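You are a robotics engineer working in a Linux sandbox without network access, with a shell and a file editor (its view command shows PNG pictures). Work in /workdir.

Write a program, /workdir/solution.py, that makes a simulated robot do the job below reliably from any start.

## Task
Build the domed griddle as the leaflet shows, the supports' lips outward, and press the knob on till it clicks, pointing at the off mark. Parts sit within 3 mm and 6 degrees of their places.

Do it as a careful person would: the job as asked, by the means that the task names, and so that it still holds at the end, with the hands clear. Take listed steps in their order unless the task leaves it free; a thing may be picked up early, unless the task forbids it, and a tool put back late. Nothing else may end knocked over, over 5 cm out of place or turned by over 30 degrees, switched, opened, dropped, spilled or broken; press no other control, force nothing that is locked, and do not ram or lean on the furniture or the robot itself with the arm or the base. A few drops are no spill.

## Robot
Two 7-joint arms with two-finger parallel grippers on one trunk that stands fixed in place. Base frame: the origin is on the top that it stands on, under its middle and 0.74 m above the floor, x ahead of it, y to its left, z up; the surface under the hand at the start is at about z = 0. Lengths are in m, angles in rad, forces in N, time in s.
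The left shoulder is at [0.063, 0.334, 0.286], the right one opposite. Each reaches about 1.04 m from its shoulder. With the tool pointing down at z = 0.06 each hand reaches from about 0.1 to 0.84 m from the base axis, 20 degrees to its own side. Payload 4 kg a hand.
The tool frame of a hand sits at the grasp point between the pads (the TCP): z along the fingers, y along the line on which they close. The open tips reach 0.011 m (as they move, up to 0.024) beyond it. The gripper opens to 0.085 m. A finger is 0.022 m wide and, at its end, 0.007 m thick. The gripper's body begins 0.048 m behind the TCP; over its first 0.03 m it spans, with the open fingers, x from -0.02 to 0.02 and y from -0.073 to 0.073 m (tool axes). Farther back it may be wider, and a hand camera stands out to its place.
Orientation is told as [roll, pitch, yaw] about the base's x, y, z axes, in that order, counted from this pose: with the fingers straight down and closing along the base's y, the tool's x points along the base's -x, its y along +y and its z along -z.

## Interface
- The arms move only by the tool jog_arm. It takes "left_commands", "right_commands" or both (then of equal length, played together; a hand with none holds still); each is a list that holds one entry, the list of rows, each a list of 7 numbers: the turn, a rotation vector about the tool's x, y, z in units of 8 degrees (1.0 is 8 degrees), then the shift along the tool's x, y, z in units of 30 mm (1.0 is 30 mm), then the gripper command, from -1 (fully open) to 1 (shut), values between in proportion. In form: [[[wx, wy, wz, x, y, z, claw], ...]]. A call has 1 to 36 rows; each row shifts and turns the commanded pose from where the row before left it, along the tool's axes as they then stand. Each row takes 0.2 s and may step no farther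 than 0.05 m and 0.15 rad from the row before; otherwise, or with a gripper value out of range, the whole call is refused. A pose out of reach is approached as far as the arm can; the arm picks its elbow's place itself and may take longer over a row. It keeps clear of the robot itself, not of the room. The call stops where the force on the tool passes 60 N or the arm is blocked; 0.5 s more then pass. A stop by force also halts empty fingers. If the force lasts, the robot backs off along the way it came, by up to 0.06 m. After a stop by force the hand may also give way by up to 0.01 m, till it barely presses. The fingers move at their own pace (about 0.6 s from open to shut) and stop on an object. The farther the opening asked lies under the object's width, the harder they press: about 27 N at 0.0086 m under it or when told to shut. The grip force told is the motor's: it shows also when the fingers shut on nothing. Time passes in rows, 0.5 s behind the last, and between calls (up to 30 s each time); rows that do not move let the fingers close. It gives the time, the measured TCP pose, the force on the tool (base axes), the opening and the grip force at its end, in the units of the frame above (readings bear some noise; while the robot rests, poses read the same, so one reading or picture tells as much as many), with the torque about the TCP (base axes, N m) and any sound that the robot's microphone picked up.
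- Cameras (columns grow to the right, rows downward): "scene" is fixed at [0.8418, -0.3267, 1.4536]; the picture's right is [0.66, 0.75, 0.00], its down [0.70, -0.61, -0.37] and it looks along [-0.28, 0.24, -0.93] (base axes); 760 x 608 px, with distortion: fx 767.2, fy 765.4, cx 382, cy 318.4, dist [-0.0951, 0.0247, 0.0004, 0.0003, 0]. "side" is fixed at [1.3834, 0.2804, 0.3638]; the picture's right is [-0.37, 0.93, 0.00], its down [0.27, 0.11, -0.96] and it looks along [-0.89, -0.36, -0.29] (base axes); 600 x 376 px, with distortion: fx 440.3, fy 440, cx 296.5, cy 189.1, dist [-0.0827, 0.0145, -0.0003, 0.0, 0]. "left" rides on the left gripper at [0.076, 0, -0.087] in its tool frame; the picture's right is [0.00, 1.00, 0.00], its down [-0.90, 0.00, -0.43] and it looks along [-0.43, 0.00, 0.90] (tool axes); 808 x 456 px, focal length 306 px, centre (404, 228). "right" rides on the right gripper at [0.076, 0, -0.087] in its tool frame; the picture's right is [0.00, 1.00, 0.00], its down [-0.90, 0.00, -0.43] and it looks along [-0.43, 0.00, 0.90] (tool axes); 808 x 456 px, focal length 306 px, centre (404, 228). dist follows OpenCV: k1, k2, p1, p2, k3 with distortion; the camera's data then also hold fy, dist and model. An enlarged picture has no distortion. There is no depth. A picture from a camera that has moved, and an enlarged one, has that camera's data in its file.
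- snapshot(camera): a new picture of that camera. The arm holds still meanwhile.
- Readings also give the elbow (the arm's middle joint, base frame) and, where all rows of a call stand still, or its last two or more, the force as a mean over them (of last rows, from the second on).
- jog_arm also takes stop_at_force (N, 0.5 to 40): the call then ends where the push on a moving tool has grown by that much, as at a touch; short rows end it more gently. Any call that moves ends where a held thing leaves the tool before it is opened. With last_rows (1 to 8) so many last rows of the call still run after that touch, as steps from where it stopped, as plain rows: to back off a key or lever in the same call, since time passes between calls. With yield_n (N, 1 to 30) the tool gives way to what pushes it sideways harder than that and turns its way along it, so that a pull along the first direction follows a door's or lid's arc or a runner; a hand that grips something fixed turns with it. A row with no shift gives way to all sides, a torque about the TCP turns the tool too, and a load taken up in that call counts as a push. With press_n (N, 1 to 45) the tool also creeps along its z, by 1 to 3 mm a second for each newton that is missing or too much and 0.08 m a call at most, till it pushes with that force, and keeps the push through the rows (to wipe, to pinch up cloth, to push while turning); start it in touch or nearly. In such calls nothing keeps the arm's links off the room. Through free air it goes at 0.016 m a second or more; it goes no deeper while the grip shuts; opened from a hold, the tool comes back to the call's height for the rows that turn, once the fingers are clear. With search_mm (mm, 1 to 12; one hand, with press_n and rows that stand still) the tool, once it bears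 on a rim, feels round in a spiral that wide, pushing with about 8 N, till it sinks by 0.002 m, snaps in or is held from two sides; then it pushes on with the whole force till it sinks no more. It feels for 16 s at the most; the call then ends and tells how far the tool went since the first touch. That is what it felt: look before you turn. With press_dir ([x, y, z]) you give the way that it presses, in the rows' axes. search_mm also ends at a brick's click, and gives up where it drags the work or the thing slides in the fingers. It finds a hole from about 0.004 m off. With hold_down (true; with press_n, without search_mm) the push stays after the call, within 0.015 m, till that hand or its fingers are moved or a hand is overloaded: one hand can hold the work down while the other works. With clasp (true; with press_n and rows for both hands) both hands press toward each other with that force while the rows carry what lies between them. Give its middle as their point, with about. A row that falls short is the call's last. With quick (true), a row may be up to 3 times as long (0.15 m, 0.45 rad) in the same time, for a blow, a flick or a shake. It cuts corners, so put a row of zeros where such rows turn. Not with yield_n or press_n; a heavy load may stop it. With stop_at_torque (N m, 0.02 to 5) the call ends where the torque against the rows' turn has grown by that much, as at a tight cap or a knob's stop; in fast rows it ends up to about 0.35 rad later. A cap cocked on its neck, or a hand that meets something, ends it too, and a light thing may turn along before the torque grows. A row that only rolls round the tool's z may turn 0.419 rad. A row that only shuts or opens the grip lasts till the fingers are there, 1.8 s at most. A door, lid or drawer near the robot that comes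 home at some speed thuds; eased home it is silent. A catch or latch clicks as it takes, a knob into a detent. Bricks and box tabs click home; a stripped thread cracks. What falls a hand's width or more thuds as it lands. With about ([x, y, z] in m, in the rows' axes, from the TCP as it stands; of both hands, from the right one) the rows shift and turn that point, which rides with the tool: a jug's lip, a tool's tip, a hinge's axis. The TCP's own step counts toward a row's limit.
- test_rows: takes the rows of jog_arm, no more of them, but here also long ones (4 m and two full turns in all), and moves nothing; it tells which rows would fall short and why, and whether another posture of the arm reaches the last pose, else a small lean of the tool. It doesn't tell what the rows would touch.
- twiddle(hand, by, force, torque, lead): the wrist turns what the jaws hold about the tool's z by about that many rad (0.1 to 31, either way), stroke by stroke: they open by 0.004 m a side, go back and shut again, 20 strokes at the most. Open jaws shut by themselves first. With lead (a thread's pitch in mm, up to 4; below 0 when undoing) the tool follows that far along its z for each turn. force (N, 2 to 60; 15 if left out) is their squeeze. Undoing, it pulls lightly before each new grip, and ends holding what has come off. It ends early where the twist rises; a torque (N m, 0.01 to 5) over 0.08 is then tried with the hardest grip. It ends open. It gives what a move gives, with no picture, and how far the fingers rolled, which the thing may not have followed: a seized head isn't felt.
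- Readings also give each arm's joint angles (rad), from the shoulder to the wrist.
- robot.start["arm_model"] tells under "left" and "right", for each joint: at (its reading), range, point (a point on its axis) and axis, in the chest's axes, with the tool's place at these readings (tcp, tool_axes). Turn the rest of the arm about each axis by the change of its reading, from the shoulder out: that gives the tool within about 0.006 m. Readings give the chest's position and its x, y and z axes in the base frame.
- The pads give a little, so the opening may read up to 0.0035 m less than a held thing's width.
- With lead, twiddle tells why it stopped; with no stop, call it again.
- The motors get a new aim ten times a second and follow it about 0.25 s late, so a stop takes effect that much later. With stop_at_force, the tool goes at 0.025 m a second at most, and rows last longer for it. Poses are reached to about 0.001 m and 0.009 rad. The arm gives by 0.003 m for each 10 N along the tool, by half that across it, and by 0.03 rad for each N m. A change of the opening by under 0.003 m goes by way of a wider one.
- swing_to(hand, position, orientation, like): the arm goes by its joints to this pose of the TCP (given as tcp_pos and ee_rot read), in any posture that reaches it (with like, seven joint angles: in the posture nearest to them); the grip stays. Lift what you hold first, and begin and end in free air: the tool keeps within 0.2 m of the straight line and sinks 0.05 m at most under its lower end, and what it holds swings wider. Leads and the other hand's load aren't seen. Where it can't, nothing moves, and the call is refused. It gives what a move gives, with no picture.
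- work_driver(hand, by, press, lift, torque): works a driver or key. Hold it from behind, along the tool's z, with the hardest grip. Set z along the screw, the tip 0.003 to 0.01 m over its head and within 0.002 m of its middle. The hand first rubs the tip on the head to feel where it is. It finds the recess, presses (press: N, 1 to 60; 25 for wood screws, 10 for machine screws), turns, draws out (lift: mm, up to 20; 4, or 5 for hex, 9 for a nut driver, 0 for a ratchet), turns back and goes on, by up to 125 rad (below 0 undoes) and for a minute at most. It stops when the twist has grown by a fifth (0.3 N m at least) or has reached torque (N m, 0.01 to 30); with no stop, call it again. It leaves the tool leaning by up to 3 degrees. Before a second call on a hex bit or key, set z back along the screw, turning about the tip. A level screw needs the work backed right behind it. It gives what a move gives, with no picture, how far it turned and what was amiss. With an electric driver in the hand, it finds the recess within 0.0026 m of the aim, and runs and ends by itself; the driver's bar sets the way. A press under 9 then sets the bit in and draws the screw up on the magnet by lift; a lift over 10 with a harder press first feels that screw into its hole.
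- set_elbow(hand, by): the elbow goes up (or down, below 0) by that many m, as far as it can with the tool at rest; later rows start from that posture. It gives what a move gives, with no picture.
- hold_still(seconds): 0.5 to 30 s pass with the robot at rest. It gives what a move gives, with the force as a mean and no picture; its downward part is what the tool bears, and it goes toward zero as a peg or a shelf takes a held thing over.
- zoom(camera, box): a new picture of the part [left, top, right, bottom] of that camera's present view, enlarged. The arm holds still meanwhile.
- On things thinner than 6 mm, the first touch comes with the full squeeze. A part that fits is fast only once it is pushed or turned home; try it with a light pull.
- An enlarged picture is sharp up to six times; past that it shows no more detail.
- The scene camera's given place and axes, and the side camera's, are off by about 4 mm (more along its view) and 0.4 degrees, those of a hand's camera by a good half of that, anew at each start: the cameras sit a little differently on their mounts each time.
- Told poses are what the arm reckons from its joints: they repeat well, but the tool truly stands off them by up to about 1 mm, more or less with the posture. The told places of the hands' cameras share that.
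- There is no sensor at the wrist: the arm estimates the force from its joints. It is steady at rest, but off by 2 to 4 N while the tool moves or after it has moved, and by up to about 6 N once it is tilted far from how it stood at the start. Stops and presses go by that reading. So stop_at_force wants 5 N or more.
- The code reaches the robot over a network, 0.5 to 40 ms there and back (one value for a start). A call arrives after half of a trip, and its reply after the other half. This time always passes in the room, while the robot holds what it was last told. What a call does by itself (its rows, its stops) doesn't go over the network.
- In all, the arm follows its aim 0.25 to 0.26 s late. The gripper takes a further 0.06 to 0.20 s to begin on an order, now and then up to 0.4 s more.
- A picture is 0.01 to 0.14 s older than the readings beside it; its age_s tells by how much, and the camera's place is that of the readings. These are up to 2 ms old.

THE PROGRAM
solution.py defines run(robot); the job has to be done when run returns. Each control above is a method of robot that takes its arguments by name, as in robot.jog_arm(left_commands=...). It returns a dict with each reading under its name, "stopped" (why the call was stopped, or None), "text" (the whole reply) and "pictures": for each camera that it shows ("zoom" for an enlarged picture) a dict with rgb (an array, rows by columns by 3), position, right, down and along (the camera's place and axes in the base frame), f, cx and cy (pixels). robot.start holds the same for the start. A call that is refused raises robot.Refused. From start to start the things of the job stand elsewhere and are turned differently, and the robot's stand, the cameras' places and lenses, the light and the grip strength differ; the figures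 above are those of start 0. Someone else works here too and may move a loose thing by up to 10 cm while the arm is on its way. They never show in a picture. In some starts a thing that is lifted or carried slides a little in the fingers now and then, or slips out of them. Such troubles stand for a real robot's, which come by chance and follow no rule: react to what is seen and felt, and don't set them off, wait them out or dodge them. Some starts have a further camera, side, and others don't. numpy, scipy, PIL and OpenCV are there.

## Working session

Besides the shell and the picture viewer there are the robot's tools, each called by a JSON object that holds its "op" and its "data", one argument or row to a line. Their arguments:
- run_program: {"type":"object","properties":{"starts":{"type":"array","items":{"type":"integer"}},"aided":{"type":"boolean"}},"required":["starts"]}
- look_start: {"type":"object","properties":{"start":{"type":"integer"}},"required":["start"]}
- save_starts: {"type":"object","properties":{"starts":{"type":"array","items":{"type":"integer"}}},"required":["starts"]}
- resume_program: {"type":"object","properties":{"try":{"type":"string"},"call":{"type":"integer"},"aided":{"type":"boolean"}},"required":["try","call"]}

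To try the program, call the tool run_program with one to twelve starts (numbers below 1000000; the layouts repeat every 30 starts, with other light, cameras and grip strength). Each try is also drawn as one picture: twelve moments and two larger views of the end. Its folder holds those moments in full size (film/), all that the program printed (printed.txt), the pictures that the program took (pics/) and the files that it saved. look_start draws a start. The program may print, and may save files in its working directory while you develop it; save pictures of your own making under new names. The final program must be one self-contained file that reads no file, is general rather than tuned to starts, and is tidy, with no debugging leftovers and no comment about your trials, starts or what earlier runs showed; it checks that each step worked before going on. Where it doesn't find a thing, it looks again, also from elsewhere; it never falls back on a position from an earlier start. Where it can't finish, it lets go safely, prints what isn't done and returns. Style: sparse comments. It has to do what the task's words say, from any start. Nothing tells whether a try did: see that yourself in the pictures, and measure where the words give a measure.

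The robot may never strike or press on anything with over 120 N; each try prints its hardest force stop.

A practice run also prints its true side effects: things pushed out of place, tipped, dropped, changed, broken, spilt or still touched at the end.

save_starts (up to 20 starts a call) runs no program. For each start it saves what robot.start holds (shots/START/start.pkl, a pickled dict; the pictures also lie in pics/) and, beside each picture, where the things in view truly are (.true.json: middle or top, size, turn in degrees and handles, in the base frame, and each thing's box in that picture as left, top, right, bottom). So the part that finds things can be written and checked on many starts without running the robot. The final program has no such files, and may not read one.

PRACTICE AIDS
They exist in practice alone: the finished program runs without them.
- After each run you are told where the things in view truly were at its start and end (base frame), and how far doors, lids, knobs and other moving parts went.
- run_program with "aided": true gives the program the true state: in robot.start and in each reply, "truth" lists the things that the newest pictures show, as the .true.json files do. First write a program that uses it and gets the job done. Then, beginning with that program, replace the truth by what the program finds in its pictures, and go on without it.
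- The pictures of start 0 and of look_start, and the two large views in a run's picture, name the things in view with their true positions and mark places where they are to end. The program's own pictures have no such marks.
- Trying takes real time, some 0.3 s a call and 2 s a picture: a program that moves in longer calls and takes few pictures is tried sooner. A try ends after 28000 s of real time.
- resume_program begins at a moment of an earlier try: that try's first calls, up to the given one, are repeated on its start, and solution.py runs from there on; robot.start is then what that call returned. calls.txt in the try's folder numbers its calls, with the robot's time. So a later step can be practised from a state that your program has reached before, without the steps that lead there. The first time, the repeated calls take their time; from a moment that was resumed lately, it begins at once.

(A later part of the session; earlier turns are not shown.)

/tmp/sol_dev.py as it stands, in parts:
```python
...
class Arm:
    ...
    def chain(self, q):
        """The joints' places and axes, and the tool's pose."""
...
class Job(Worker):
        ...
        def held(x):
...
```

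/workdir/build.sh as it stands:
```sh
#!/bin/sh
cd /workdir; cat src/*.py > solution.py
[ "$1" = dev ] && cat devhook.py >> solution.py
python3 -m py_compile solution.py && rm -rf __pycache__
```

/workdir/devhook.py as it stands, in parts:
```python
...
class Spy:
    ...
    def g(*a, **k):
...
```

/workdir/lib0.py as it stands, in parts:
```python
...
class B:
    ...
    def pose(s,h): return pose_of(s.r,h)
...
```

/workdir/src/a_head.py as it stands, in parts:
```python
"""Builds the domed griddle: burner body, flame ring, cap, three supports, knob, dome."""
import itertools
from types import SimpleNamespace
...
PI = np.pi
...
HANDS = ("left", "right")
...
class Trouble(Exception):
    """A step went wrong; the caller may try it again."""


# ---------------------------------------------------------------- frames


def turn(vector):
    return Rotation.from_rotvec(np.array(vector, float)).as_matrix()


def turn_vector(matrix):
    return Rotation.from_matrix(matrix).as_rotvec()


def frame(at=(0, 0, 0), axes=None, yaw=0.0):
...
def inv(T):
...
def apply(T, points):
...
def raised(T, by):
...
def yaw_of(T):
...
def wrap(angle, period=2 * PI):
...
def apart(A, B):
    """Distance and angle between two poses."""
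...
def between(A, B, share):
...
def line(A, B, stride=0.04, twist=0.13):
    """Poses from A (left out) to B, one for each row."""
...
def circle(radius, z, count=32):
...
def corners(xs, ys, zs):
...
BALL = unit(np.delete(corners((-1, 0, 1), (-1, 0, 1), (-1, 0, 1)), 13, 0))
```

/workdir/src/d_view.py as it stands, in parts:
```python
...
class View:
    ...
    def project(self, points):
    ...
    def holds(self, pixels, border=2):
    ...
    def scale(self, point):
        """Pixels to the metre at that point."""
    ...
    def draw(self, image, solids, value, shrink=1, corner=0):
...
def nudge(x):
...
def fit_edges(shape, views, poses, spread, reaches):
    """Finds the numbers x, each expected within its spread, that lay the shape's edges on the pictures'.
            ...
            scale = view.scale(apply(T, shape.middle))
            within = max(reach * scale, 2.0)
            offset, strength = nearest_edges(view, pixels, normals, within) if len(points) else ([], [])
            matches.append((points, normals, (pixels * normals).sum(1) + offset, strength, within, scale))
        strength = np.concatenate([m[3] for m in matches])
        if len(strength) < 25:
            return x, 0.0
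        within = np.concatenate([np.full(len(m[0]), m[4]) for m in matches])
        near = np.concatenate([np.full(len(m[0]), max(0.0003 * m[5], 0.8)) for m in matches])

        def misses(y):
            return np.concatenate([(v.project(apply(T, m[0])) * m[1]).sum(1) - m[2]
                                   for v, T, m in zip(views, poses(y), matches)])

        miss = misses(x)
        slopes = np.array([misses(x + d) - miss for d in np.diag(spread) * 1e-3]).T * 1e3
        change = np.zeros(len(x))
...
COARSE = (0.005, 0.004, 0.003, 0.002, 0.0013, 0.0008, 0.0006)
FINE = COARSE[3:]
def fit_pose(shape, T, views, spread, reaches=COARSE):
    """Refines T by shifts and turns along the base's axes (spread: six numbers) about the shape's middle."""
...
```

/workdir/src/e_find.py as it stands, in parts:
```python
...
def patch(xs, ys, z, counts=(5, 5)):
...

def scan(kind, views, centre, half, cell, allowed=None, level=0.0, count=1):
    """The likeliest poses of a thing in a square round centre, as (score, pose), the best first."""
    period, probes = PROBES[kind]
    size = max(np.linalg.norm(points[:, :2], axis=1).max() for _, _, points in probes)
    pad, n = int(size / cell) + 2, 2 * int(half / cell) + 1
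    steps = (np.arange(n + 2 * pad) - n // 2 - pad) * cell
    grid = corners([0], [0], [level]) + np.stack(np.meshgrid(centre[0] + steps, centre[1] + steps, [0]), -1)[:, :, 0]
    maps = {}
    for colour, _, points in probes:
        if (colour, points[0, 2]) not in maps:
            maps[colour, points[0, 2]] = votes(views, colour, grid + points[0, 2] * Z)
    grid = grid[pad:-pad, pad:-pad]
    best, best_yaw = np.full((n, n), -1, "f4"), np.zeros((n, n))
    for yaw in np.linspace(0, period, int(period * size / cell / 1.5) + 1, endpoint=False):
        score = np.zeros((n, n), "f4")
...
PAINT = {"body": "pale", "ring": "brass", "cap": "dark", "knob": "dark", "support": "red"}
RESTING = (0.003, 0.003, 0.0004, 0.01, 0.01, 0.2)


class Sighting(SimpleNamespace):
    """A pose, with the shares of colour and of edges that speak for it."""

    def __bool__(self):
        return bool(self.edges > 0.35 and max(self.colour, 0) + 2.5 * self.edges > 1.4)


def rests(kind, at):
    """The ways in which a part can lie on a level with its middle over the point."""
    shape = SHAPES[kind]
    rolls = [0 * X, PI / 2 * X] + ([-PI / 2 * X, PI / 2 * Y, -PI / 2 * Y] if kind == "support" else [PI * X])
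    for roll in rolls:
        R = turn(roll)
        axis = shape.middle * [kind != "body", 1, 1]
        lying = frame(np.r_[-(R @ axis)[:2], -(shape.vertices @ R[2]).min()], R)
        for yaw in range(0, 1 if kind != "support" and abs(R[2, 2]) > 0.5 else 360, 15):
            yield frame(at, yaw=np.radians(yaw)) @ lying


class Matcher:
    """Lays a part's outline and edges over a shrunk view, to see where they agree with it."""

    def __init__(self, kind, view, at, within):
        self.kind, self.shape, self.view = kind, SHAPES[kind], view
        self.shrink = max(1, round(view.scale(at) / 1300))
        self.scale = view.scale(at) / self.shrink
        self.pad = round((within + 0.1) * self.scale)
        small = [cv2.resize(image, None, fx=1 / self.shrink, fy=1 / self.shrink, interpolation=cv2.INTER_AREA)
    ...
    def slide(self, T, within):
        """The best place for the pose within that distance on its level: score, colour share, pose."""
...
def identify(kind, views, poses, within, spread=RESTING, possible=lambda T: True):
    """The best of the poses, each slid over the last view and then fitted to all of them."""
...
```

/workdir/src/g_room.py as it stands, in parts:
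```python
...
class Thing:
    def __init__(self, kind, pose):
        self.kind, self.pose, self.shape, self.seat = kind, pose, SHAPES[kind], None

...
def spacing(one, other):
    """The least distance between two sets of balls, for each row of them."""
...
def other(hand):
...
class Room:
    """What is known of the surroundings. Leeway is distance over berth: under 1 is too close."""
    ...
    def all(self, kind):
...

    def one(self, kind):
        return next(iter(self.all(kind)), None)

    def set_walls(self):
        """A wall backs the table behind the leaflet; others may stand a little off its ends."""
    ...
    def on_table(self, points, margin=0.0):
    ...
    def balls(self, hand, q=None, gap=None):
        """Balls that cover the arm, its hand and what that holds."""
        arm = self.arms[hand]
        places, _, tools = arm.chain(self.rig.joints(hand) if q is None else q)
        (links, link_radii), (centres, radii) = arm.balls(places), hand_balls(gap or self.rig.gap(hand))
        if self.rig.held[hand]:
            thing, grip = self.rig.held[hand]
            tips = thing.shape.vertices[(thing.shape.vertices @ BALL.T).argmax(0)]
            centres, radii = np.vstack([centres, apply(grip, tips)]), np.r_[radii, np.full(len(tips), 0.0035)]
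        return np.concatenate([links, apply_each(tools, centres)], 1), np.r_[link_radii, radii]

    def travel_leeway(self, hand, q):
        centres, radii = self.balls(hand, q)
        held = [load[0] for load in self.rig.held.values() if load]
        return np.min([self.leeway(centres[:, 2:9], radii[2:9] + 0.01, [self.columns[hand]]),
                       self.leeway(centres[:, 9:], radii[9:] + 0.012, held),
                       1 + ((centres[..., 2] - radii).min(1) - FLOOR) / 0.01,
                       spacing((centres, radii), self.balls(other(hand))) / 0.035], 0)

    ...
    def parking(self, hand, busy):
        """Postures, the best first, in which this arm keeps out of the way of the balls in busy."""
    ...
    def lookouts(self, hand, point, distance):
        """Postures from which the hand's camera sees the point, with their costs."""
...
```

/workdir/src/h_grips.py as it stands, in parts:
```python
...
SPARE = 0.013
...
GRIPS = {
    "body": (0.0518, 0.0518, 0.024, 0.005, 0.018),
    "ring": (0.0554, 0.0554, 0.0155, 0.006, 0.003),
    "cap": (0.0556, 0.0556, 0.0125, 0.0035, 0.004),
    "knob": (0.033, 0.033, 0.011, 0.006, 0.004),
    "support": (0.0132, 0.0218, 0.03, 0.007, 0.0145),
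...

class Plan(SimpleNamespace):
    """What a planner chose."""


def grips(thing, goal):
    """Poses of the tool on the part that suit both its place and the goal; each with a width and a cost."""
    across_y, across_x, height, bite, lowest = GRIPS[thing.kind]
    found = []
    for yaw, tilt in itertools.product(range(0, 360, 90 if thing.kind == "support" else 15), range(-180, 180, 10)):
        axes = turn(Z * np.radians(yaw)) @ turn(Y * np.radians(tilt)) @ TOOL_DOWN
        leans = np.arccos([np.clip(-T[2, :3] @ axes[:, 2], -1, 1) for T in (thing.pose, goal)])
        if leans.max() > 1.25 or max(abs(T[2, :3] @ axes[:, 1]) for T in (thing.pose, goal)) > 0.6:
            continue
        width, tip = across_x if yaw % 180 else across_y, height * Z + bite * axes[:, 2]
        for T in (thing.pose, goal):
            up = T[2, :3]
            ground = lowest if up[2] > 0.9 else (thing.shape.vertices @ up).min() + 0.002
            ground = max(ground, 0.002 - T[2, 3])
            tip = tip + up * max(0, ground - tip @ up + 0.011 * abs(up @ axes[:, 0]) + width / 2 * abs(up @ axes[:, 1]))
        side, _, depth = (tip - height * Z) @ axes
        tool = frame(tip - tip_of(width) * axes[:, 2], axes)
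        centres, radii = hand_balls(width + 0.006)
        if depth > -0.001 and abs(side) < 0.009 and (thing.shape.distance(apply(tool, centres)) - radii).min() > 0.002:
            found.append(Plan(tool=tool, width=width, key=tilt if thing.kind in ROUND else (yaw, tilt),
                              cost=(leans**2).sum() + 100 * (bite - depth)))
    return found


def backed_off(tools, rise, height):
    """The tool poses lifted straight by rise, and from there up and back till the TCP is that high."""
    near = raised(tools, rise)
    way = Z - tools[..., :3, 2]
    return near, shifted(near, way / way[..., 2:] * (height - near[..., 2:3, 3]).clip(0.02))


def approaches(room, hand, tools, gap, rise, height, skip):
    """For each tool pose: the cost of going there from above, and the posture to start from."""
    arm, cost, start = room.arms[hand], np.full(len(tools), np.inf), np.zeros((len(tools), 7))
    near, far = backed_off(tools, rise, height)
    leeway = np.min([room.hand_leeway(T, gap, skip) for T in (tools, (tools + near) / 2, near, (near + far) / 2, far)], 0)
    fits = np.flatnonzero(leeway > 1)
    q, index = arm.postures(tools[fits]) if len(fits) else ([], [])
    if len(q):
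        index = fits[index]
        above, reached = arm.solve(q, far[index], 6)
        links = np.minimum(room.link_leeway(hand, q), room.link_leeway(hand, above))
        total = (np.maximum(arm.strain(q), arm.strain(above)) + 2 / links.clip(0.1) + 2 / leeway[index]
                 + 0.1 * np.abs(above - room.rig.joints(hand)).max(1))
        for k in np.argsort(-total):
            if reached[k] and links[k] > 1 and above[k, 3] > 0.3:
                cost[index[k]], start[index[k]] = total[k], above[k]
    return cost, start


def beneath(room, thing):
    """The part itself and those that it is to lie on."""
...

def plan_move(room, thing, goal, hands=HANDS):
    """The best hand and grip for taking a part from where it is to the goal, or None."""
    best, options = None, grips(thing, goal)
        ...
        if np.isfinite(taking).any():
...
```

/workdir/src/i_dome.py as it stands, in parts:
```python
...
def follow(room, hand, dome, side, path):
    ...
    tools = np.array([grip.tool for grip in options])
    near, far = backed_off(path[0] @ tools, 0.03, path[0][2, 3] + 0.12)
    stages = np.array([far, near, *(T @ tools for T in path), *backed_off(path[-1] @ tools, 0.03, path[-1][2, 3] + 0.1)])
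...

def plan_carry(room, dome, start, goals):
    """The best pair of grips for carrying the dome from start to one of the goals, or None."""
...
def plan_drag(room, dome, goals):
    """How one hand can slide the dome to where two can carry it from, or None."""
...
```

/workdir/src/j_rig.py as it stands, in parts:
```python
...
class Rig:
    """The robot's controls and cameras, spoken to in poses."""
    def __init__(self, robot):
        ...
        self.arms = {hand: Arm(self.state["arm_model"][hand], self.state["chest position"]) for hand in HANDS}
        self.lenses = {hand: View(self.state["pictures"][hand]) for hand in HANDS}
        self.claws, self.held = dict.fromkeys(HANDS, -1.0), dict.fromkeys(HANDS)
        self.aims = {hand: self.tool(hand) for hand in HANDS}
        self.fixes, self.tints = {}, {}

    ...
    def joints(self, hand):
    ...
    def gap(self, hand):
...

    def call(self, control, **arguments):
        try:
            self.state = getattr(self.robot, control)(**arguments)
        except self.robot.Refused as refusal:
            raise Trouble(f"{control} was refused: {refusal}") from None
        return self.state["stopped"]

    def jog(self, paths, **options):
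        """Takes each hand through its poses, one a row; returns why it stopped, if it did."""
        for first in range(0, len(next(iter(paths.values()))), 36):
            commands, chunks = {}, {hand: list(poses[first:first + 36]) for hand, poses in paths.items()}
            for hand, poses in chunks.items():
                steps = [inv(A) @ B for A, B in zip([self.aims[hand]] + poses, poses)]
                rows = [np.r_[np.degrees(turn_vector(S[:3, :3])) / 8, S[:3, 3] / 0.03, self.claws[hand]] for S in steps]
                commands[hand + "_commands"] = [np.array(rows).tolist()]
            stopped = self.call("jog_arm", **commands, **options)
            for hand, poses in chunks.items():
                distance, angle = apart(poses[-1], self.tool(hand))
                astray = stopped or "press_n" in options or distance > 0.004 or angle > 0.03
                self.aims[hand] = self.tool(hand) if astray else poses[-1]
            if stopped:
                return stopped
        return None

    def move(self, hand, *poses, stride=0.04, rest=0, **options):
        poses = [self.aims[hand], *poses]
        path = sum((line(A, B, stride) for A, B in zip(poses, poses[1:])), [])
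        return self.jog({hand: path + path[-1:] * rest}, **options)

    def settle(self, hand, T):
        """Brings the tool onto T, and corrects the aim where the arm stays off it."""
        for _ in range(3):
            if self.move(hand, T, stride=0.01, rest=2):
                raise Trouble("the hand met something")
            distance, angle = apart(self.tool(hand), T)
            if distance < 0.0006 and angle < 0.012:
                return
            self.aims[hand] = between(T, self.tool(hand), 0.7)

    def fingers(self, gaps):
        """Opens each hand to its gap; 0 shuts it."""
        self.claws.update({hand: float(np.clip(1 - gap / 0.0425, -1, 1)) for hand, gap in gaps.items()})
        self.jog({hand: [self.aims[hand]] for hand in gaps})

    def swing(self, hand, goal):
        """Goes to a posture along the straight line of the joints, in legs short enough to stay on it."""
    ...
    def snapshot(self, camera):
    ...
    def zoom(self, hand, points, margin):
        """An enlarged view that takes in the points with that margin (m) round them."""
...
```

```bash
cd /workdir && python3 - <<'E'
def sub(f,a,b):
    s=open(f).read(); assert s.count(a)==1,(f,a,s.count(a)); open(f,'w').write(s.replace(a,b))
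def cut(f,a,b,new):
    s=open(f).read(); i=s.index(a); j=s.index(b,i) if b else len(s); open(f,'w').write(s[:i]+new+s[j:])
sub('src/d_view.py','max(0.0003 * m[5], 0.8)','max(0.0005 * m[5], 0.8)')
f='src/j_rig.py'
cut(f,'    def call(self','    def move(self','''    def call(self, control, **arguments):
        """Works a control; returns why it stopped, if it did."""
        try:
            self.state = getattr(self.robot, control)(**arguments)
        except self.robot.Refused as refusal:
            raise Trouble(f"{control} was refused: {refusal}") from None
        self.heard += str(self.state.get("heard", ""))
        for hand, load in self.held.items():
            if load and self.gap(hand) < 0.0025:
                self.held[hand], self.aims = None, {hand: self.tool(hand) for hand in HANDS}
                raise Slip(f"the {load.thing.kind} slipped out of the fingers", self.tool(hand)[:3, 3])
        return self.state["stopped"]

    def commands(self, paths):
        rows = {}
        for hand, poses in paths.items():
            steps = [inv(A) @ B for A, B in zip([self.aims[hand], *poses], poses)]
            rows[hand] = [np.r_[np.degrees(turn_vector(S[:3, :3])) / 8, S[:3, 3] / 0.03, self.claws[hand]] for S in steps]
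        return {hand + "_commands": [np.array(rows[hand]).tolist()] for hand in rows}

    def reaches(self, paths):
        return "fall short" not in self.robot.test_rows(**self.commands(paths))["text"]

    def jog(self, paths, **options):
        """Takes each hand through its poses, one a row; returns why it stopped, if it did."""
        for first in range(0, len(next(iter(paths.values()))), 36):
            chunks = {hand: poses[first:first + 36] for hand, poses in paths.items()}
            stopped = self.call("jog_arm", **self.commands(chunks), **options)
            for hand, poses in chunks.items():
                distance, angle = apart(poses[-1], self.tool(hand))
                astray = stopped or "press_n" in options or distance > 0.004 or angle > 0.03
                self.aims[hand] = self.tool(hand) if astray else poses[-1]
            if stopped:
                return stopped
        return None

    def move_together(self, ways, stride=0.04, rest=0, **options):
        """Takes each hand along straight lines through its poses, all in step."""
        paths = {hand: [self.aims[hand]] for hand in ways}
        for goals in zip(*ways.values()):
            count = max(len(line(path[-1], goal, stride)) for path, goal in zip(paths.values(), goals))
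            for path, goal in zip(paths.values(), goals):
                path += [between(path[-1], goal, (k + 1) / count) for k in range(count)]
        return self.jog({hand: path[1:] + path[-1:] * rest for hand, path in paths.items()}, **options)

''')
cut(f,'    def move(self','    def settle','''    def move(self, hand, *poses, **options):
        return self.move_together({hand: poses}, **options)

    def press(self, hand, force, **options):
        self.jog({hand: [self.aims[hand]] * 6}, press_n=force, press_dir=(-self.tool(hand)[2, :3]).tolist(), **options)

''')
sub(f,"self.fixes, self.tints = {}, {}","self.fixes, self.tints, self.heard = {}, {}, \"\"")
sub(f,"        self.jog({hand: [self.aims[hand]] for hand in gaps})\n","""        if self.move_together({hand: () for hand in gaps}, rest=1):
            self.move_together({hand: () for hand in gaps}, rest=1)
""")
sub('src/a_head.py','''may try it again."""
''','''may try it again."""


class Slip(Trouble):
    """A thing left the fingers."""

    def __init__(self, message, place):
        super().__init__(message)
        self.place = place


class Plan(SimpleNamespace):
    """What a planner chose."""
''')
f='src/h_grips.py'
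cut(f,'class Plan','def grips','')
sub('src/g_room.py','''        if self.rig.held[hand]:
            thing, grip = self.rig.held[hand]
            tips = thing.shape.vertices[(thing.shape.vertices @ BALL.T).argmax(0)]
            centres, radii = np.vstack([centres, apply(grip, tips)])''','''        load = self.rig.held[hand]
        if load:
            tips = load.thing.shape.vertices[(load.thing.shape.vertices @ BALL.T).argmax(0)]
            centres, radii = np.vstack([centres, apply(load.grip, tips)])''')
sub('src/g_room.py','''        held = [load[0] for load in self.rig.held.values() if load]
''','')
sub('src/g_room.py','radii[9:] + 0.012, held)','radii[9:] + 0.012)')
sub('src/g_room.py','''    def one(self, kind):''','''    def loose(self, *kinds):
        return [thing for thing in self.things if thing.kind in kinds and thing.seat is None]

    def free_seats(self, kind):
        return [seat for seat in SEATS[kind] if not any(thing.seat is seat for thing in self.things)]

    def one(self, kind):''')
cut(f,'def plan_move',None,'''def plan_move(room, thing, goals, hands=HANDS):
    """The best hand and grip for taking a part from where it is to one of the goals (all leaning alike), or None."""
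    best, options, skip = None, grips(thing, goals[0]), beneath(room, thing)
    for hand, width in itertools.product(hands, {grip.width for grip in options}):
        group = [grip for grip in options if grip.width == width]
        tools = np.array([grip.tool for grip in group])
        taking, starts = approaches(room, hand, thing.pose @ tools, width + SPARE, 0.115, skip)
        for goal in goals if np.isfinite(taking).any() else ():
            giving, _ = approaches(room, hand, goal @ tools, width + 0.008, 0.15, skip)
            for grip, cost, start in zip(group, taking, starts):
                cost += grip.cost + min(c for g, c in zip(group, giving) if g.key == grip.key)
                if cost < (best.cost if best else np.inf):
                    best = Plan(thing=thing, hand=hand, tool=grip.tool, width=width, cost=cost, start=start, goal=goal)
    return best


def open_spots(room, thing):
    """Points on the table with room round them, the handiest first."""
    steps = np.linspace(-0.5, 0.5, 21)
    points = corners(steps, steps, [0]) + thing.middle * [1, 1, 0]
    clear = np.min([t.distance(points + 0.012 * Z) for t in room.things if t is not thing], 0)
    reach = np.linalg.norm(points[:, None] - [arm.shoulder for arm in room.arms.values()], axis=2).min(1)
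    cost = 0.4 * np.linalg.norm(points - thing.middle, axis=1) + np.abs(reach - 0.55) - 5 * clear.clip(max=0.14)
    spots = []
    for k in np.argsort(cost):
        if clear[k] > 0.07 and room.on_table(points[k], 0.08) and all(np.linalg.norm(points[k] - p) > 0.1 for p in spots):
            spots.append(points[k])
    return spots


def plan_aside(room, thing, hands=HANDS):
    """A move to an open spot of the table: upright if that can be done, else on its side."""
    for roll, spot in itertools.product(ROLLS[thing.kind][:2], open_spots(room, thing)[:3]):
        goals = list(rests(thing.kind, spot, [roll], 45))
        plan = plan_move(room, thing, goals, hands)
        if plan:
            return plan
    return None
''')
sub(f,'def backed_off(tools, rise, height):\n    """The tool poses lifted straight by rise, and from','def backed_off(tools, height):\n    """The tool poses lifted straight, and from')
sub(f,'near = raised(tools, rise)','near = raised(tools, 0.03)')
sub(f,'gap, rise, height, skip):','gap, height, skip):')
sub(f,'backed_off(tools, rise, height)','backed_off(tools, height)')
s=open('src/i_dome.py').read().replace('tools, 0.03, path','tools, path');open('src/i_dome.py','w').write(s)
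f='src/e_find.py'
cut(f,'def rests','class Matcher','''def rests(kind, at, rolls, step=15):
    """The part lying on a level with its middle over the point: each roll, turned round in steps of degrees."""
    shape = SHAPES[kind]
    for roll in rolls:
        R = turn(np.radians(roll))
        axis = shape.middle * [kind != "body", 1, 1]
        lying = frame(np.r_[-(R @ axis)[:2], -(shape.vertices @ R[2]).min()], R)
        for yaw in range(0, 1 if kind in ROUND and abs(R[2, 2]) > 0.9 else 360, step):
            yield frame(at, yaw=np.radians(yaw)) @ lying


''')
sub(f,'''RESTING = (0.003, 0.003, 0.0004, 0.01, 0.01, 0.2)
''','''RESTING = (0.003, 0.003, 0.0004, 0.01, 0.01, 0.2)
LEANING = (0.003, 0.003, 0.004, 0.2, 0.2, 0.2)
# The ways in which each part can lie, as turns in degrees: upright, on its side, and others.
ROLLS = {
    "body": (0 * X, 90 * X, 180 * X, 56 * X, -56 * X, -56 * Y, -90 * Y, -90 * X),
    "ring": (0 * X, 90 * X, 180 * X),
    "cap": (0 * X, 90 * X, 180 * X),
    "knob": (0 * X, 90 * X, 180 * X),
    "support": (0 * X, 90 * X, -90 * X, 90 * Y, -90 * Y),
}
''')
E
cat > src/k_worker.py <<'E'
# ---------------------------------------------------------------- getting about


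class Mover:
    """Moves the arms about the room."""

    def __init__(self, robot):
        self.rig = Rig(robot)
        self.room = Room(self.rig)

    def travel(self, hand, goal):
        """Takes the arm to a posture; False if there is no way."""
        rig, arm = self.rig, self.rig.arms[hand]
        for _ in range(4):
            route = self.room.route(hand, goal)
            if route is None:
                break
            for q in route:
                stopped = rig.swing(hand, q)
                if stopped:
                    raise Trouble(stopped)
                if q is not goal and np.abs(np.subtract(*arm.chain([q, rig.joints(hand)])[0])).max() > 0.02:
                    break
            else:
                return True
        return False

    def park(self, hand, busy):
        """Takes the arm out of the way of the balls in busy."""
        return any(self.travel(hand, q) for q in self.room.parking(hand, busy)[:24:4])

    def reach(self, hand, goal):
        """Like travel, with the other arm making way."""
        room, idle = self.room, other(hand)
        busy = room.balls(hand, np.linspace(self.rig.joints(hand), goal, 6))
        if spacing(busy, room.balls(idle))[1:].min() < 0.075:
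            self.park(idle, busy)
        return self.travel(hand, goal)

    def go(self, hand, goal):
        if not self.reach(hand, goal):
            raise Trouble(f"the {hand} arm has no free way")

    def visit(self, point, distance, hands=HANDS, unlike=()):
        """Brings a hand's camera to bear on the point, from another side than the given views; returns that hand."""
        options = []
        for hand in hands:
            q, cost = self.room.lookouts(hand, point, distance)
            axes = self.rig.arms[hand].chain(q)[2][:, :3, 0]
            cost = cost + sum(2 * (axes @ view.tool[:3, 0] - 0.1).clip(0) for view in unlike)
            options += [(c + 0.3 * (hand not in self.rig.fixes), hand, posture) for c, posture in zip(cost, q)]
        for _, hand, q in sorted(options, key=lambda option: option[0])[:40:10]:
            if self.reach(hand, q):
                return hand
        raise Trouble("a place can't be looked at")


E
cat > src/l_finder.py <<'E'
# ---------------------------------------------------------------- keeping track of things

# How many there are of each kind, and the score from which a sighting counts; big things come first.
WANTED = {"base": (1, 0.4), "dome": (1, 0.25), "leaflet": (1, 0.4), "rack": (1, 0.35), "ring": (1, 0.45),
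          "support": (3, 0.3), "cap": (1, 0.42), "body": (1, 0.48), "knob": (1, 0.5)}
LEVEL = (0.004, 0.004, 0.0003, 0.002, 0.002, 0.03)
ROUGH = (0.012, 0.008, 0.005, 0.003)


def misfit(thing, place):
    """How far a part is from a place, in distance and in angle, not counting turns that make no difference."""
    T = inv(place) @ thing.pose
    idle = yaw_of(T) - wrap(yaw_of(T), {"ring": 1e-9, "cap": 1e-9, "dome": PI}.get(thing.kind, 2 * PI))
    return apart(frame(yaw=idle), T)


class Finder(Mover):
    """Keeps what is known of the room up to date."""

    def __init__(self, robot):
        super().__init__(robot)
        self.refuted, self.tour = [], []

    def behind(self, views, thing):
        """The views, told what may hide the thing."""
        carried = [(load.thing.shape, self.rig.tool(hand) @ load.grip) for hand, load in self.rig.held.items()
                   if load and load.thing is not thing]
        for view in views:
            view.blockers = carried + [(t.shape, t.pose) for t in self.room.things if t is not thing and
                                       np.linalg.norm(t.middle - thing.middle) < t.shape.radius + thing.shape.radius + 0.06]
        return views

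    def candidates(self, kind, views, count):
        """The likeliest places on the table for one more thing of that kind."""
        room = self.room
        taken = [t.middle for t in room.things if t.kind in PAINT] + [p for k, p in self.refuted if k == kind]

        def allowed(points, _):
            free = room.on_table(points)
            for middle in taken if kind in PAINT else ():
                free &= np.linalg.norm(points - middle * [1, 1, 0], axis=-1) > 0.028
            return free

        views = [copy.copy(view) for view in views]
        covers = [t for t in room.things if t.kind in ("trunk", "column", "base", "dome", "leaflet") or t.seat is not None]
        for view in views:
            view.clear = view.draw(view.clear.copy(), [apply(t.pose, s) for t in covers for s in t.shape.solids], 0)
        return scan(kind, views, room.table[:2, 3], 0.72, 0.004 if kind in PAINT else 0.006, allowed, count)

    def spot(self, views):
        """Adds the missing things that the views show."""
        room = self.room
        for kind, (count, sure) in WANTED.items():
            missing = count - len(room.all(kind)) - any(load and load.thing.kind == kind for load in self.rig.held.values())
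            for score, T in self.candidates(kind, views, missing) if missing > 0 else ():
                if score > sure:
                    thing = Thing(kind, T)
                    if kind not in PAINT:
                        thing.pose = fit_pose(thing.shape, T, self.behind(views, thing), LEVEL, ROUGH)[0]
                    room.things.append(thing)

    def survey(self):
        rig, room = self.rig, self.room
        views = [rig.view(camera, rig.state["pictures"][camera]) for camera in ("scene", *HANDS)]
        room.table = scan("table", views, (0.35, 0), 0.5, 0.012)[0][1]
        self.spot(views)

    def plan_tour(self, first):
        places = apply(self.room.table, patch((-0.45, 0.45), (-0.28, 0.28), 0, (4, 3)))
        places = [*places, *(base.middle for base in self.room.all("base"))]
        self.tour = [first * [1, 1, 0], *sorted(places, key=lambda place: np.linalg.norm(place - first))]
        self.refuted = []

    def forget(self, thing):
        """Drops a thing that isn't where it was thought to be."""
        self.room.things.remove(thing)
        if thing.seen or not self.tour:
            self.plan_tour(thing.middle)
        self.refuted.append((thing.kind, thing.middle))

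    def comb(self, kind, view):
        """Tries the likeliest places in a hand's view, on the table and on the base, for a missing part."""
        base = self.room.one("base")
        tiles = apply(base.pose, patch((-0.08, 0.08), (-0.1, 0.1), PLATE, (4, 5)))
        poses = [T for score, T in self.candidates(kind, [view], 4) if score > 0.1]
        poses += [frame(tile) for tile in tiles if view.holds(view.project(tile), 20) and view.scale(tile) > 700]
        things = [Thing(kind, T) for T in poses]
        found = [(seen.score, thing) for thing in things if (seen := self.examine(thing, [view], 0.03))
                 and not any(k == kind and np.linalg.norm(thing.middle - p) < 0.01 for k, p in self.refuted)]
        if found:
            self.room.things.append(max(found, key=lambda f: f[0])[1])

    def search(self, kind):
        """Looks from place to place till a loose thing of that kind shows."""
        rig, room = self.rig, self.room
        if not self.tour:
            self.plan_tour(room.table[:3, 3])
        while not room.loose(kind):
            if not self.tour:
                raise Trouble(f"the {kind} is nowhere to be seen")
            point = self.tour.pop(0)
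            if not any(len(room.lookouts(hand, point, 0.3)[0]) for hand in HANDS):
                continue
            view = rig.snapshot(self.visit(point, 0.3))
            if kind in PAINT:
                self.comb(kind, view)
            self.spot([view, rig.snapshot("scene")])
        return room.loose(kind)

    def move_base(self, T):
        base = self.room.one("base")
        for thing in self.room.things:
            if thing.seat is not None:
                thing.pose = T @ inv(base.pose) @ thing.pose
        base.pose = T

    def calibrate(self, hand):
        """Finds how the hand's camera sits on its mount, from three views of the base."""
        rig, base, views = self.rig, self.room.one("base"), []
        if hand in rig.fixes:
            return
        for offset in circle(0.04, PLATE, 3):
            self.visit(apply(base.pose, offset), 0.27, [hand], views)
            views += self.behind([rig.snapshot(hand)], base)
        self.move_base(scan("base", views, base.middle, 0.13, 0.004)[0][1])

        def poses(x):
            T = base.pose @ frame((*x[6:8], 0), yaw=x[8])
            return [view.told @ inv(nudge(x[:6])) @ inv(view.told) @ T for view in views]

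        spread = [0.003] * 3 + [0.005] * 3 + [0.005, 0.005, 0.05]
        x, share = fit_edges(base.shape, self.behind(views, base), poses, spread, (0.008,) + COARSE)
        if share < 0.35:
            raise Trouble("the base doesn't show clearly")
        rig.fixes[hand] = nudge(x[:6])
        self.move_base(base.pose @ frame((*x[6:8], 0), yaw=x[8]))

    def measure_base(self, views, reaches=COARSE):
        base = self.room.one("base")
        T, share = fit_pose(base.shape, base.pose, self.behind(views, base), LEVEL, reaches)
        if share < 0.35:
            T = scan("base", [views[0], self.rig.snapshot("scene")], base.middle, 0.13, 0.004)[0][1]
            T, share = fit_pose(base.shape, T, views, LEVEL, ROUGH + COARSE)
            if share < 0.35:
                raise Trouble("the base doesn't show clearly")
        self.move_base(T)

    def examine(self, thing, views, within, spread=RESTING):
        """Finds how a loose part lies, near where it is thought to be."""
        room, kind = self.room, thing.kind
        at = np.r_[thing.middle[:2], PLATE * (thing.middle[2] > PLATE)]
        holes = [room.one("base").pose @ seat for seat in room.free_seats(kind)]
        if kind == "support":
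            holes += [rack.pose @ T for rack in room.all("rack") for T in RACK_HOLES]
        holes = [T for T in holes if np.linalg.norm(T[:2, 3] - at[:2]) < within + 0.01]
        poses = [*rests(kind, at, ROLLS[kind]), *(T @ frame(yaw=yaw) for T in holes for yaw in (0, PI))]
        solid = [t for t in room.things if t.kind in ("base", "dome", "rack") or t.seat is not None]

        def possible(T):
            sunk = T[2, 2] > 0.9 and any(apart(T, hole)[0] < 0.004 for hole in holes)
            return sunk or all(t.distance(apply(T, thing.shape.points[::5])).min() > -0.003 for t in solid)

        seen = identify(kind, self.behind(views, thing), poses + [thing.pose], within, spread, possible)
        if seen:
            thing.pose = seen.pose
        return seen

    def study(self, thing, hands=HANDS):
        """Looks at a loose part and its neighbours from close by; returns the views that show it."""
        rig, room = self.rig, self.room
        hand = self.visit(thing.middle, 0.22, hands)
        wide, views = rig.snapshot(hand), [rig.zoom(hand, thing.middle, 0.06)]
        self.spot([wide])
        for rack in room.all("rack"):
            T, share = fit_pose(rack.shape, rack.pose, self.behind([wide], rack), LEVEL, ROUGH + FINE)
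            rack.pose = T if share > 0.3 else rack.pose
        for near in room.loose(*PAINT):
            if near is not thing and np.linalg.norm(near.middle - thing.middle) < 0.13:
                self.examine(near, [wide], 0.022)
        if not self.examine(thing, views, 0.025):
            views.append(rig.zoom(self.visit(thing.middle, 0.22, hands, views), thing.middle, 0.06))
            if not (self.examine(thing, views[1:], 0.025) or self.examine(thing, views, 0.025, LEANING)):
                self.forget(thing)
                raise Trouble(f"the {thing.kind} isn't where it was")
        thing.seen = True

    def measure_dome(self, views):
        dome = self.room.one("dome")
        T, share = fit_pose(dome.shape, dome.pose, self.behind(views, dome), LEVEL, ROUGH + FINE)
        if share < 0.35:
            self.forget(dome)
            raise Trouble("the dome isn't where it was")
        dome.pose, dome.seen = T, True


E
cat > src/m_job.py <<'E'
# ---------------------------------------------------------------- the job

# How far above its seat a part is still clear of it.
ENTRY = {"body": 0.029, "ring": 0.009, "cap": 0.008, "support": 0.011, "knob": 0.014}


class Job(Finder):
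    def seats(self, kind):
        return [self.room.one("base").pose @ seat for seat in self.room.free_seats(kind)]

    def plan_part(self, thing, hands=HANDS):
        return plan_move(self.room, thing, self.seats(thing.kind), hands)

    def choose(self, kind):
        """Plans the next move: a part to its seat if possible, else that part or a neighbour to an open spot."""
        room, things = self.room, sorted(self.search(kind), key=lambda thing: thing.setbacks)
        for thing in things:
            plan = self.plan_part(thing)
            hands = [plan.hand] if plan else HANDS
            self.calibrate(hands[0] if plan else min(HANDS, key=lambda h: np.linalg.norm(room.arms[h].shoulder - thing.middle)))
            self.study(thing, [hand for hand in hands if hand in self.rig.fixes])
            plan = self.plan_part(thing, hands) or self.plan_part(thing)
            if plan:
                return plan, self.plan_part
        for thing in things:
            near = sorted(room.loose(*PAINT), key=lambda t: np.linalg.norm(t.middle - thing.middle))
            for mover in (t for t in near if np.linalg.norm(t.middle - thing.middle) < 0.12):
                plan = plan_aside(room, mover)
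                if plan:
                    return plan, lambda t, hands=HANDS: plan_aside(room, t, hands)
        raise Trouble(f"no grip suits the {kind}")

    def take(self, plan, replan):
        """Picks a part up; returns the plan that it was done by."""
        rig, room, thing = self.rig, self.room, plan.thing
        for _ in range(3):
            hand, before = plan.hand, thing.pose
            self.calibrate(hand)
            rig.fingers({hand: plan.width + SPARE})
            self.go(hand, plan.start)
            if not self.examine(thing, [rig.zoom(hand, thing.middle, 0.045)], 0.012):
                raise Trouble(f"the {thing.kind} isn't where it was")
            if thing.kind in ROUND:
                thing.pose = thing.pose @ frame(yaw=yaw_of(inv(thing.pose) @ before))
            distance, angle = apart(before, thing.pose)
            if distance < 0.004 and angle < 0.2:
                break
            plan = replan(thing, [hand])
            if plan is None:
                raise Trouble(f"no grip suits the {thing.kind}")
        else:
            raise Trouble(f"the {thing.kind} doesn't show clearly")
        tool = thing.pose @ plan.tool
        near, far = backed_off(tool, 0.115)
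        if rig.move(hand, far) or rig.move(hand, near, tool, stride=0.005, stop_at_force=7):
            raise Trouble("the hand met something")
        rig.fingers({hand: 0})
        if abs(rig.gap(hand) - plan.width + 0.001) > 0.003:
            raise Trouble(f"the {thing.kind} isn't gripped")
        rig.held[hand] = Plan(thing=thing, grip=inv(plan.tool))
        room.things.remove(thing)
        if rig.move(hand, near, far, stride=0.015):
            raise Trouble("the lift was stopped")
        return plan

    def in_hand(self, hand, view):
        """Finds how the part sits in the fingers now; returns by how much that has changed."""
        load = self.rig.held[hand]
        kind, shape, before = load.thing.kind, load.thing.shape, load.grip
        pivot, view.blockers = frame(apply(before, GRIPS[kind][2] * Z)), []
        spread = (0.003, 0.0005, 0.003, 0.01, 0.1, 0.02, 0.2 if kind in ("body", "knob") else 1e-4)
        matcher = Matcher(kind, view, apply(view.tool @ before, shape.middle), 0)

        def fit(guess):
            def grip(x):
                return pivot @ nudge(x) @ inv(pivot) @ guess @ frame(yaw=x[6])

            x, share = fit_edges(shape, [view], lambda y: [view.tool @ grip(y)], spread, COARSE[1:])
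            score, colour, _ = matcher.slide(view.tool @ grip(x), 0)
            return Sighting(score=score, colour=colour, edges=share, pose=grip(x))

        seen = fit(before)
        slides = [pivot @ nudge([x, 0, z, 0, pitch, 0]) @ inv(pivot) @ before
                  for x, z, pitch in corners((-0.006, 0, 0.006), (-0.006, 0, 0.006), (-0.3, 0, 0.3))]
        rival = max(map(fit, slides + [before @ frame(yaw=PI)]), key=lambda s: s.score)
        if rival.score > 1.15 * seen.score or not seen:
            seen = rival
        if not seen:
            raise Trouble(f"the {kind} doesn't show in the fingers")
        load.grip = seen.pose
        return apart(before, load.grip)

    def bring(self, hand, goals):
        """Brings the held part over the handiest of the goals; returns its index, and the turn that the part has there."""
        rig, load = self.rig, self.rig.held[hand]
        spins = [frame(yaw=a) for a in np.radians(range(0, 360 if load.thing.kind in ROUND else 1, 15))]
        tools = np.array([goal @ spin @ inv(load.grip) for goal in goals for spin in spins])
        cost, start = approaches(self.room, hand, tools, rig.gap(hand) + 0.008, 0.15, beneath(self.room, load.thing))
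        if not np.isfinite(cost).any():
            raise Trouble(f"the {load.thing.kind} can't be put there with this grip")
        self.go(hand, start[cost.argmin()])
        return cost.argmin() // len(spins), spins[cost.argmin() % len(spins)]

    def release(self, hand):
        rig, load = self.rig, self.rig.held[hand]
        load.thing.pose, rig.held[hand] = rig.tool(hand) @ load.grip, None
        self.room.things.append(load.thing)
        rig.fingers({hand: rig.gap(hand) + 0.01})
        rig.move(hand, *backed_off(rig.tool(hand), 0.14), stride=0.015)

    def set_down(self, hand, goals):
        rig, load = self.rig, self.rig.held[hand]
        index, spin = self.bring(hand, goals)
        tool = goals[index] @ spin @ inv(load.grip)
        rig.move(hand, raised(tool, 0.03))
        rig.move(hand, raised(tool, -0.01), stride=0.003, stop_at_force=6)
        self.release(hand)

    def insert(self, hand):
        """Puts the held part on its seat, lets go and looks at it."""
        rig, base, load = self.rig, self.room.one("base"), self.rig.held[hand]
        thing, entry, seat = load.thing, ENTRY[load.thing.kind], None
        for attempt in range(6):
            if seat is None:
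                index, spin = self.bring(hand, self.seats(thing.kind))
                seat, before = self.room.free_seats(thing.kind)[index], base.pose
                self.measure_base([rig.snapshot(hand)])
                if apart(before, base.pose)[0] > 0.01:
                    seat = None
                    continue
            rig.move(hand, raised(base.pose @ seat @ spin, entry + 0.012) @ inv(load.grip), stride=0.02, rest=1)
            both = np.array([apply(rig.tool(hand) @ load.grip, thing.shape.middle), apply(base.pose @ seat, entry * Z)])
            views = [rig.snapshot(hand), rig.zoom(hand, both, 0.035)]
            distance, angle = self.in_hand(hand, views[1])
            if distance > 0.006 or angle > 0.15:
                rig.move(hand, backed_off(rig.tool(hand), 0.15)[1])
                seat = None
                continue
            self.measure_base(views, FINE)
            if self.lower(hand, base.pose @ seat @ spin @ inv(load.grip), attempt):
                rig.heard = ""
                self.release(hand)
                thing.seat = seat
                if "pop" in rig.heard or not self.sits(thing, [rig.zoom(hand, thing.middle, 0.045)]):
                    self.check(thing)
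                return
        raise Trouble(f"the {thing.kind} doesn't go in")

    def lower(self, hand, tool, attempt):
        """Lowers the held part till it bears; tells whether it went home, and if not lifts it again."""
        rig, kind = self.rig, self.rig.held[hand].thing.kind
        rig.settle(hand, raised(tool, ENTRY[kind] + 0.004))
        rig.heard = ""
        rig.move(hand, raised(tool, -0.007), stride=0.002, stop_at_force=7)

        def home():
            clicked = kind != "knob" or "snap" in rig.heard or "click" in rig.heard
            return clicked and rig.tool(hand)[2, 3] < tool[2, 3] + 0.0035

        if not home():
            rig.press(hand, 12, **({"search_mm": 3} if attempt else {}))
        if home():
            return True
        rig.move(hand, raised(rig.tool(hand), tool[2, 3] + ENTRY[kind] + 0.012 - rig.tool(hand)[2, 3]), stride=0.01)
        return False

    def sits(self, thing, views):
        """Whether the views show the part on its seat."""
        place = self.room.one("base").pose @ thing.seat
        seen = identify(thing.kind, self.behind(views, thing), [place, place @ frame(yaw=PI)], 0.004, SEATED)
        if seen:
            thing.pose = seen.pose
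        distance, angle = misfit(thing, place)
        return bool(seen) and distance < 0.0025 and angle < 0.085

    def check(self, thing):
        """Takes a second look, from another side, at a part that may not sit right."""
        hands = list(self.rig.fixes)
        hand = self.visit(thing.middle, 0.2, hands)
        views = [self.rig.zoom(hand, thing.middle, 0.045)]
        self.measure_base([self.rig.snapshot(hand)])
        if (thing.kind == "knob" and "pop" in self.rig.heard) or not self.sits(thing, views):
            thing.seat = None
            raise Trouble(f"the {thing.kind} doesn't sit right")

    def fit_part(self, kind):
        plan, replan = self.choose(kind)
        plan.thing.setbacks += 1
        plan = self.take(plan, replan)
        if replan == self.plan_part:
            self.insert(plan.hand)
        else:
            self.set_down(plan.hand, [plan.goal])

    def take_dome(self, plan):
        """Grips the dome as planned, after a last look at it."""
        rig, room, dome = self.rig, self.room, self.room.one("dome")
        rig.fingers({hand: way.opening for hand, way in plan.grips.items()})
        (first, way), *rest = plan.grips.items()
        self.go(first, way.track[0])
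        for hand, way in rest:
            if not self.travel(hand, way.track[0]):
                self.go(hand, way.track[0])
                if not self.travel(first, plan.grips[first].track[0]):
                    raise Trouble("the arms are in each other's way")
        before = dome.pose
        self.measure_dome([rig.snapshot(hand) for hand in plan.grips])
        if apart(before, dome.pose)[0] > 0.012:
            raise Trouble("the dome has moved")
        tools = {hand: dome.pose @ way.tool for hand, way in plan.grips.items()}
        ways = {hand: backed_off(tool, dome.pose[2, 3] + 0.12) for hand, tool in tools.items()}
        if (rig.move_together({hand: ways[hand][1:] for hand in ways}) or
                rig.move_together({hand: (ways[hand][0], tools[hand]) for hand in ways}, 0.005, 2, stop_at_force=7)):
            raise Trouble("a hand met something")
        rig.fingers(dict.fromkeys(tools, 0))
        if any(abs(rig.gap(hand) - way.width + 0.001) > 0.004 for hand, way in plan.grips.items()):
            raise Trouble("the dome isn't gripped")
        room.things.remove(dome)
        for hand in tools:
            rig.held[hand] = Plan(thing=dome, grip=inv(rig.aims[hand]) @ dome.pose)

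    def carry(self, *poses, stride=0.02, rest=0, **options):
        """Takes the held dome through the poses."""
        rig, loads = self.rig, {hand: load for hand, load in self.rig.held.items() if load}
        poses = [next(rig.aims[hand] @ load.grip for hand, load in loads.items()), *poses]

        def paths(*steps):
            path = sum((line(A, B, *steps) for A, B in zip(poses, poses[1:])), [])
            return {hand: [T @ inv(load.grip) for T in path + path[-1:] * rest] for hand, load in loads.items()}

        if not rig.reaches(paths(0.04, 0.15)):
            raise Trouble("the arms can't carry the dome that way")
        return rig.jog(paths(stride, 0.06), **options)

    def release_dome(self):
        rig, hands = self.rig, [hand for hand in HANDS if self.rig.held[hand]]
        dome = rig.held[hands[0]].thing
        dome.pose = rig.tool(hands[0]) @ rig.held[hands[0]].grip
        self.room.things.append(dome)
        rig.held = dict.fromkeys(HANDS)
        rig.fingers({hand: rig.gap(hand) + 0.016 for hand in hands})
        rig.move_together({hand: backed_off(rig.tool(hand), dome.pose[2, 3] + 0.12) for hand in hands}, 0.015)

    def fit_dome(self):
        rig, room, base = self.rig, self.room, self.room.one("base")
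        dome, seat = self.search("dome")[0], SEATS["dome"][0]
        for hand in HANDS:
            self.calibrate(hand)
        self.measure_dome([rig.snapshot(self.visit(dome.middle, 0.3))])
        goals = [base.pose @ seat @ frame(yaw=yaw) for yaw in (0, PI)]
        plan = plan_carry(room, dome, dome.pose, goals) or plan_drag(room, dome, goals)
        if plan is None:
            raise Trouble("the dome is out of reach")
        self.take_dome(plan)
        if self.carry(*plan.path, rest=2):
            raise Trouble("the dome met something")
        if len(plan.grips) == 1:
            self.carry(plan.goal, rest=1)
            self.release_dome()
            return
        place = inv(base.pose) @ plan.goal
        for _ in range(2):
            views = [rig.snapshot(hand) for hand in HANDS]
            self.measure_base(views)
            T, share = fit_pose(dome.shape, rig.tool("left") @ rig.held["left"].grip, self.behind(views, dome), HELD)
            if share < 0.3:
                raise Trouble("the dome doesn't show in the fingers")
            for hand in HANDS:
                rig.held[hand].grip = inv(rig.aims[hand]) @ T
            self.carry(raised(base.pose @ place, 0.016), stride=0.01, rest=2)
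        self.carry(raised(base.pose @ place, -0.005), stride=0.002, stop_at_force=6)
        self.release_dome()
        dome.pose, share = fit_pose(dome.shape, dome.pose, self.behind([rig.snapshot(hand) for hand in HANDS], dome), HELD)
        distance, angle = misfit(dome, base.pose @ seat)
        if share < 0.3 or distance > 0.0025 or angle > 0.05:
            raise Trouble("the dome doesn't sit right")
        dome.seat = seat

    def recover(self):
        """Puts down what is held, and takes the hands up and away from things."""
        rig, room = self.rig, self.room
        for hand, load in rig.held.items():
            if load and load.thing.kind == "dome":
                self.carry(raised(rig.tool(hand) @ load.grip, -0.15), stride=0.004, stop_at_force=6)
                self.release_dome()
                break
            if load:
                load.thing.pose = rig.tool(hand) @ load.grip
                rig.move(hand, *backed_off(rig.tool(hand), 0.14), stride=0.015)
                self.set_down(hand, [T for spot in open_spots(room, load.thing)[:3]
                                     for T in rests(load.thing.kind, spot, ROLLS[load.thing.kind][:1], 45)])
        for hand in HANDS:
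            if room.travel_leeway(hand, rig.joints(hand)[None])[0] < 0.85 and rig.tool(hand)[2, 3] < 0.2:
                if rig.claws[hand] == 1:
                    rig.fingers({hand: rig.gap(hand) + 0.012})
                rig.move(hand, *backed_off(rig.tool(hand), 0.14), stride=0.015)

    def build(self):
        room, troubles = self.room, 0
        self.survey()
        room.set_walls()
        for _ in range(60):
            kind = next((kind for kind in SEATS if room.free_seats(kind)), None)
            if kind is None or troubles > 12:
                break
            try:
                self.recover()
                self.fit_dome() if kind == "dome" else self.fit_part(kind)
            except Trouble as trouble:
                print(f"{kind}: {trouble}")
                troubles += 1
                if isinstance(trouble, Slip):
                    self.plan_tour(trouble.place)
        self.recover()
        missing = [kind for kind in SEATS if room.free_seats(kind)]
        print("Not done: " + ", ".join(missing) if missing else "The griddle is built.")


def run(robot):
    Job(robot).build()
E
python3 - <<'E'
def sub(f,a,b):
    s=open(f).read(); assert s.count(a)==1,(f,a,s.count(a)); open(f,'w').write(s.replace(a,b))
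sub('/workdir/src/a_head.py','import itertools','import copy\nimport itertools')
sub('/workdir/src/g_room.py','self.shape, self.seat = kind, pose, SHAPES[kind], None','self.shape = kind, pose, SHAPES[kind]\n        self.seat, self.seen, self.setbacks = None, False, 0')
sub('/workdir/src/e_find.py','allowed=None, level=0.0, count=1','allowed=None, count=1')
sub('/workdir/src/e_find.py','corners([0], [0], [level]) + np.stack','np.stack')
sub('/workdir/src/e_find.py','LEANING = ','SEATED = (0.002, 0.002, 0.0004, 0.03, 0.03, 0.1)\nHELD = (0.003, 0.003, 0.003, 0.02, 0.02, 0.02)\nLEANING = ')
E
./build.sh && wc -l solution.py
```

```text
1842 solution.py
```

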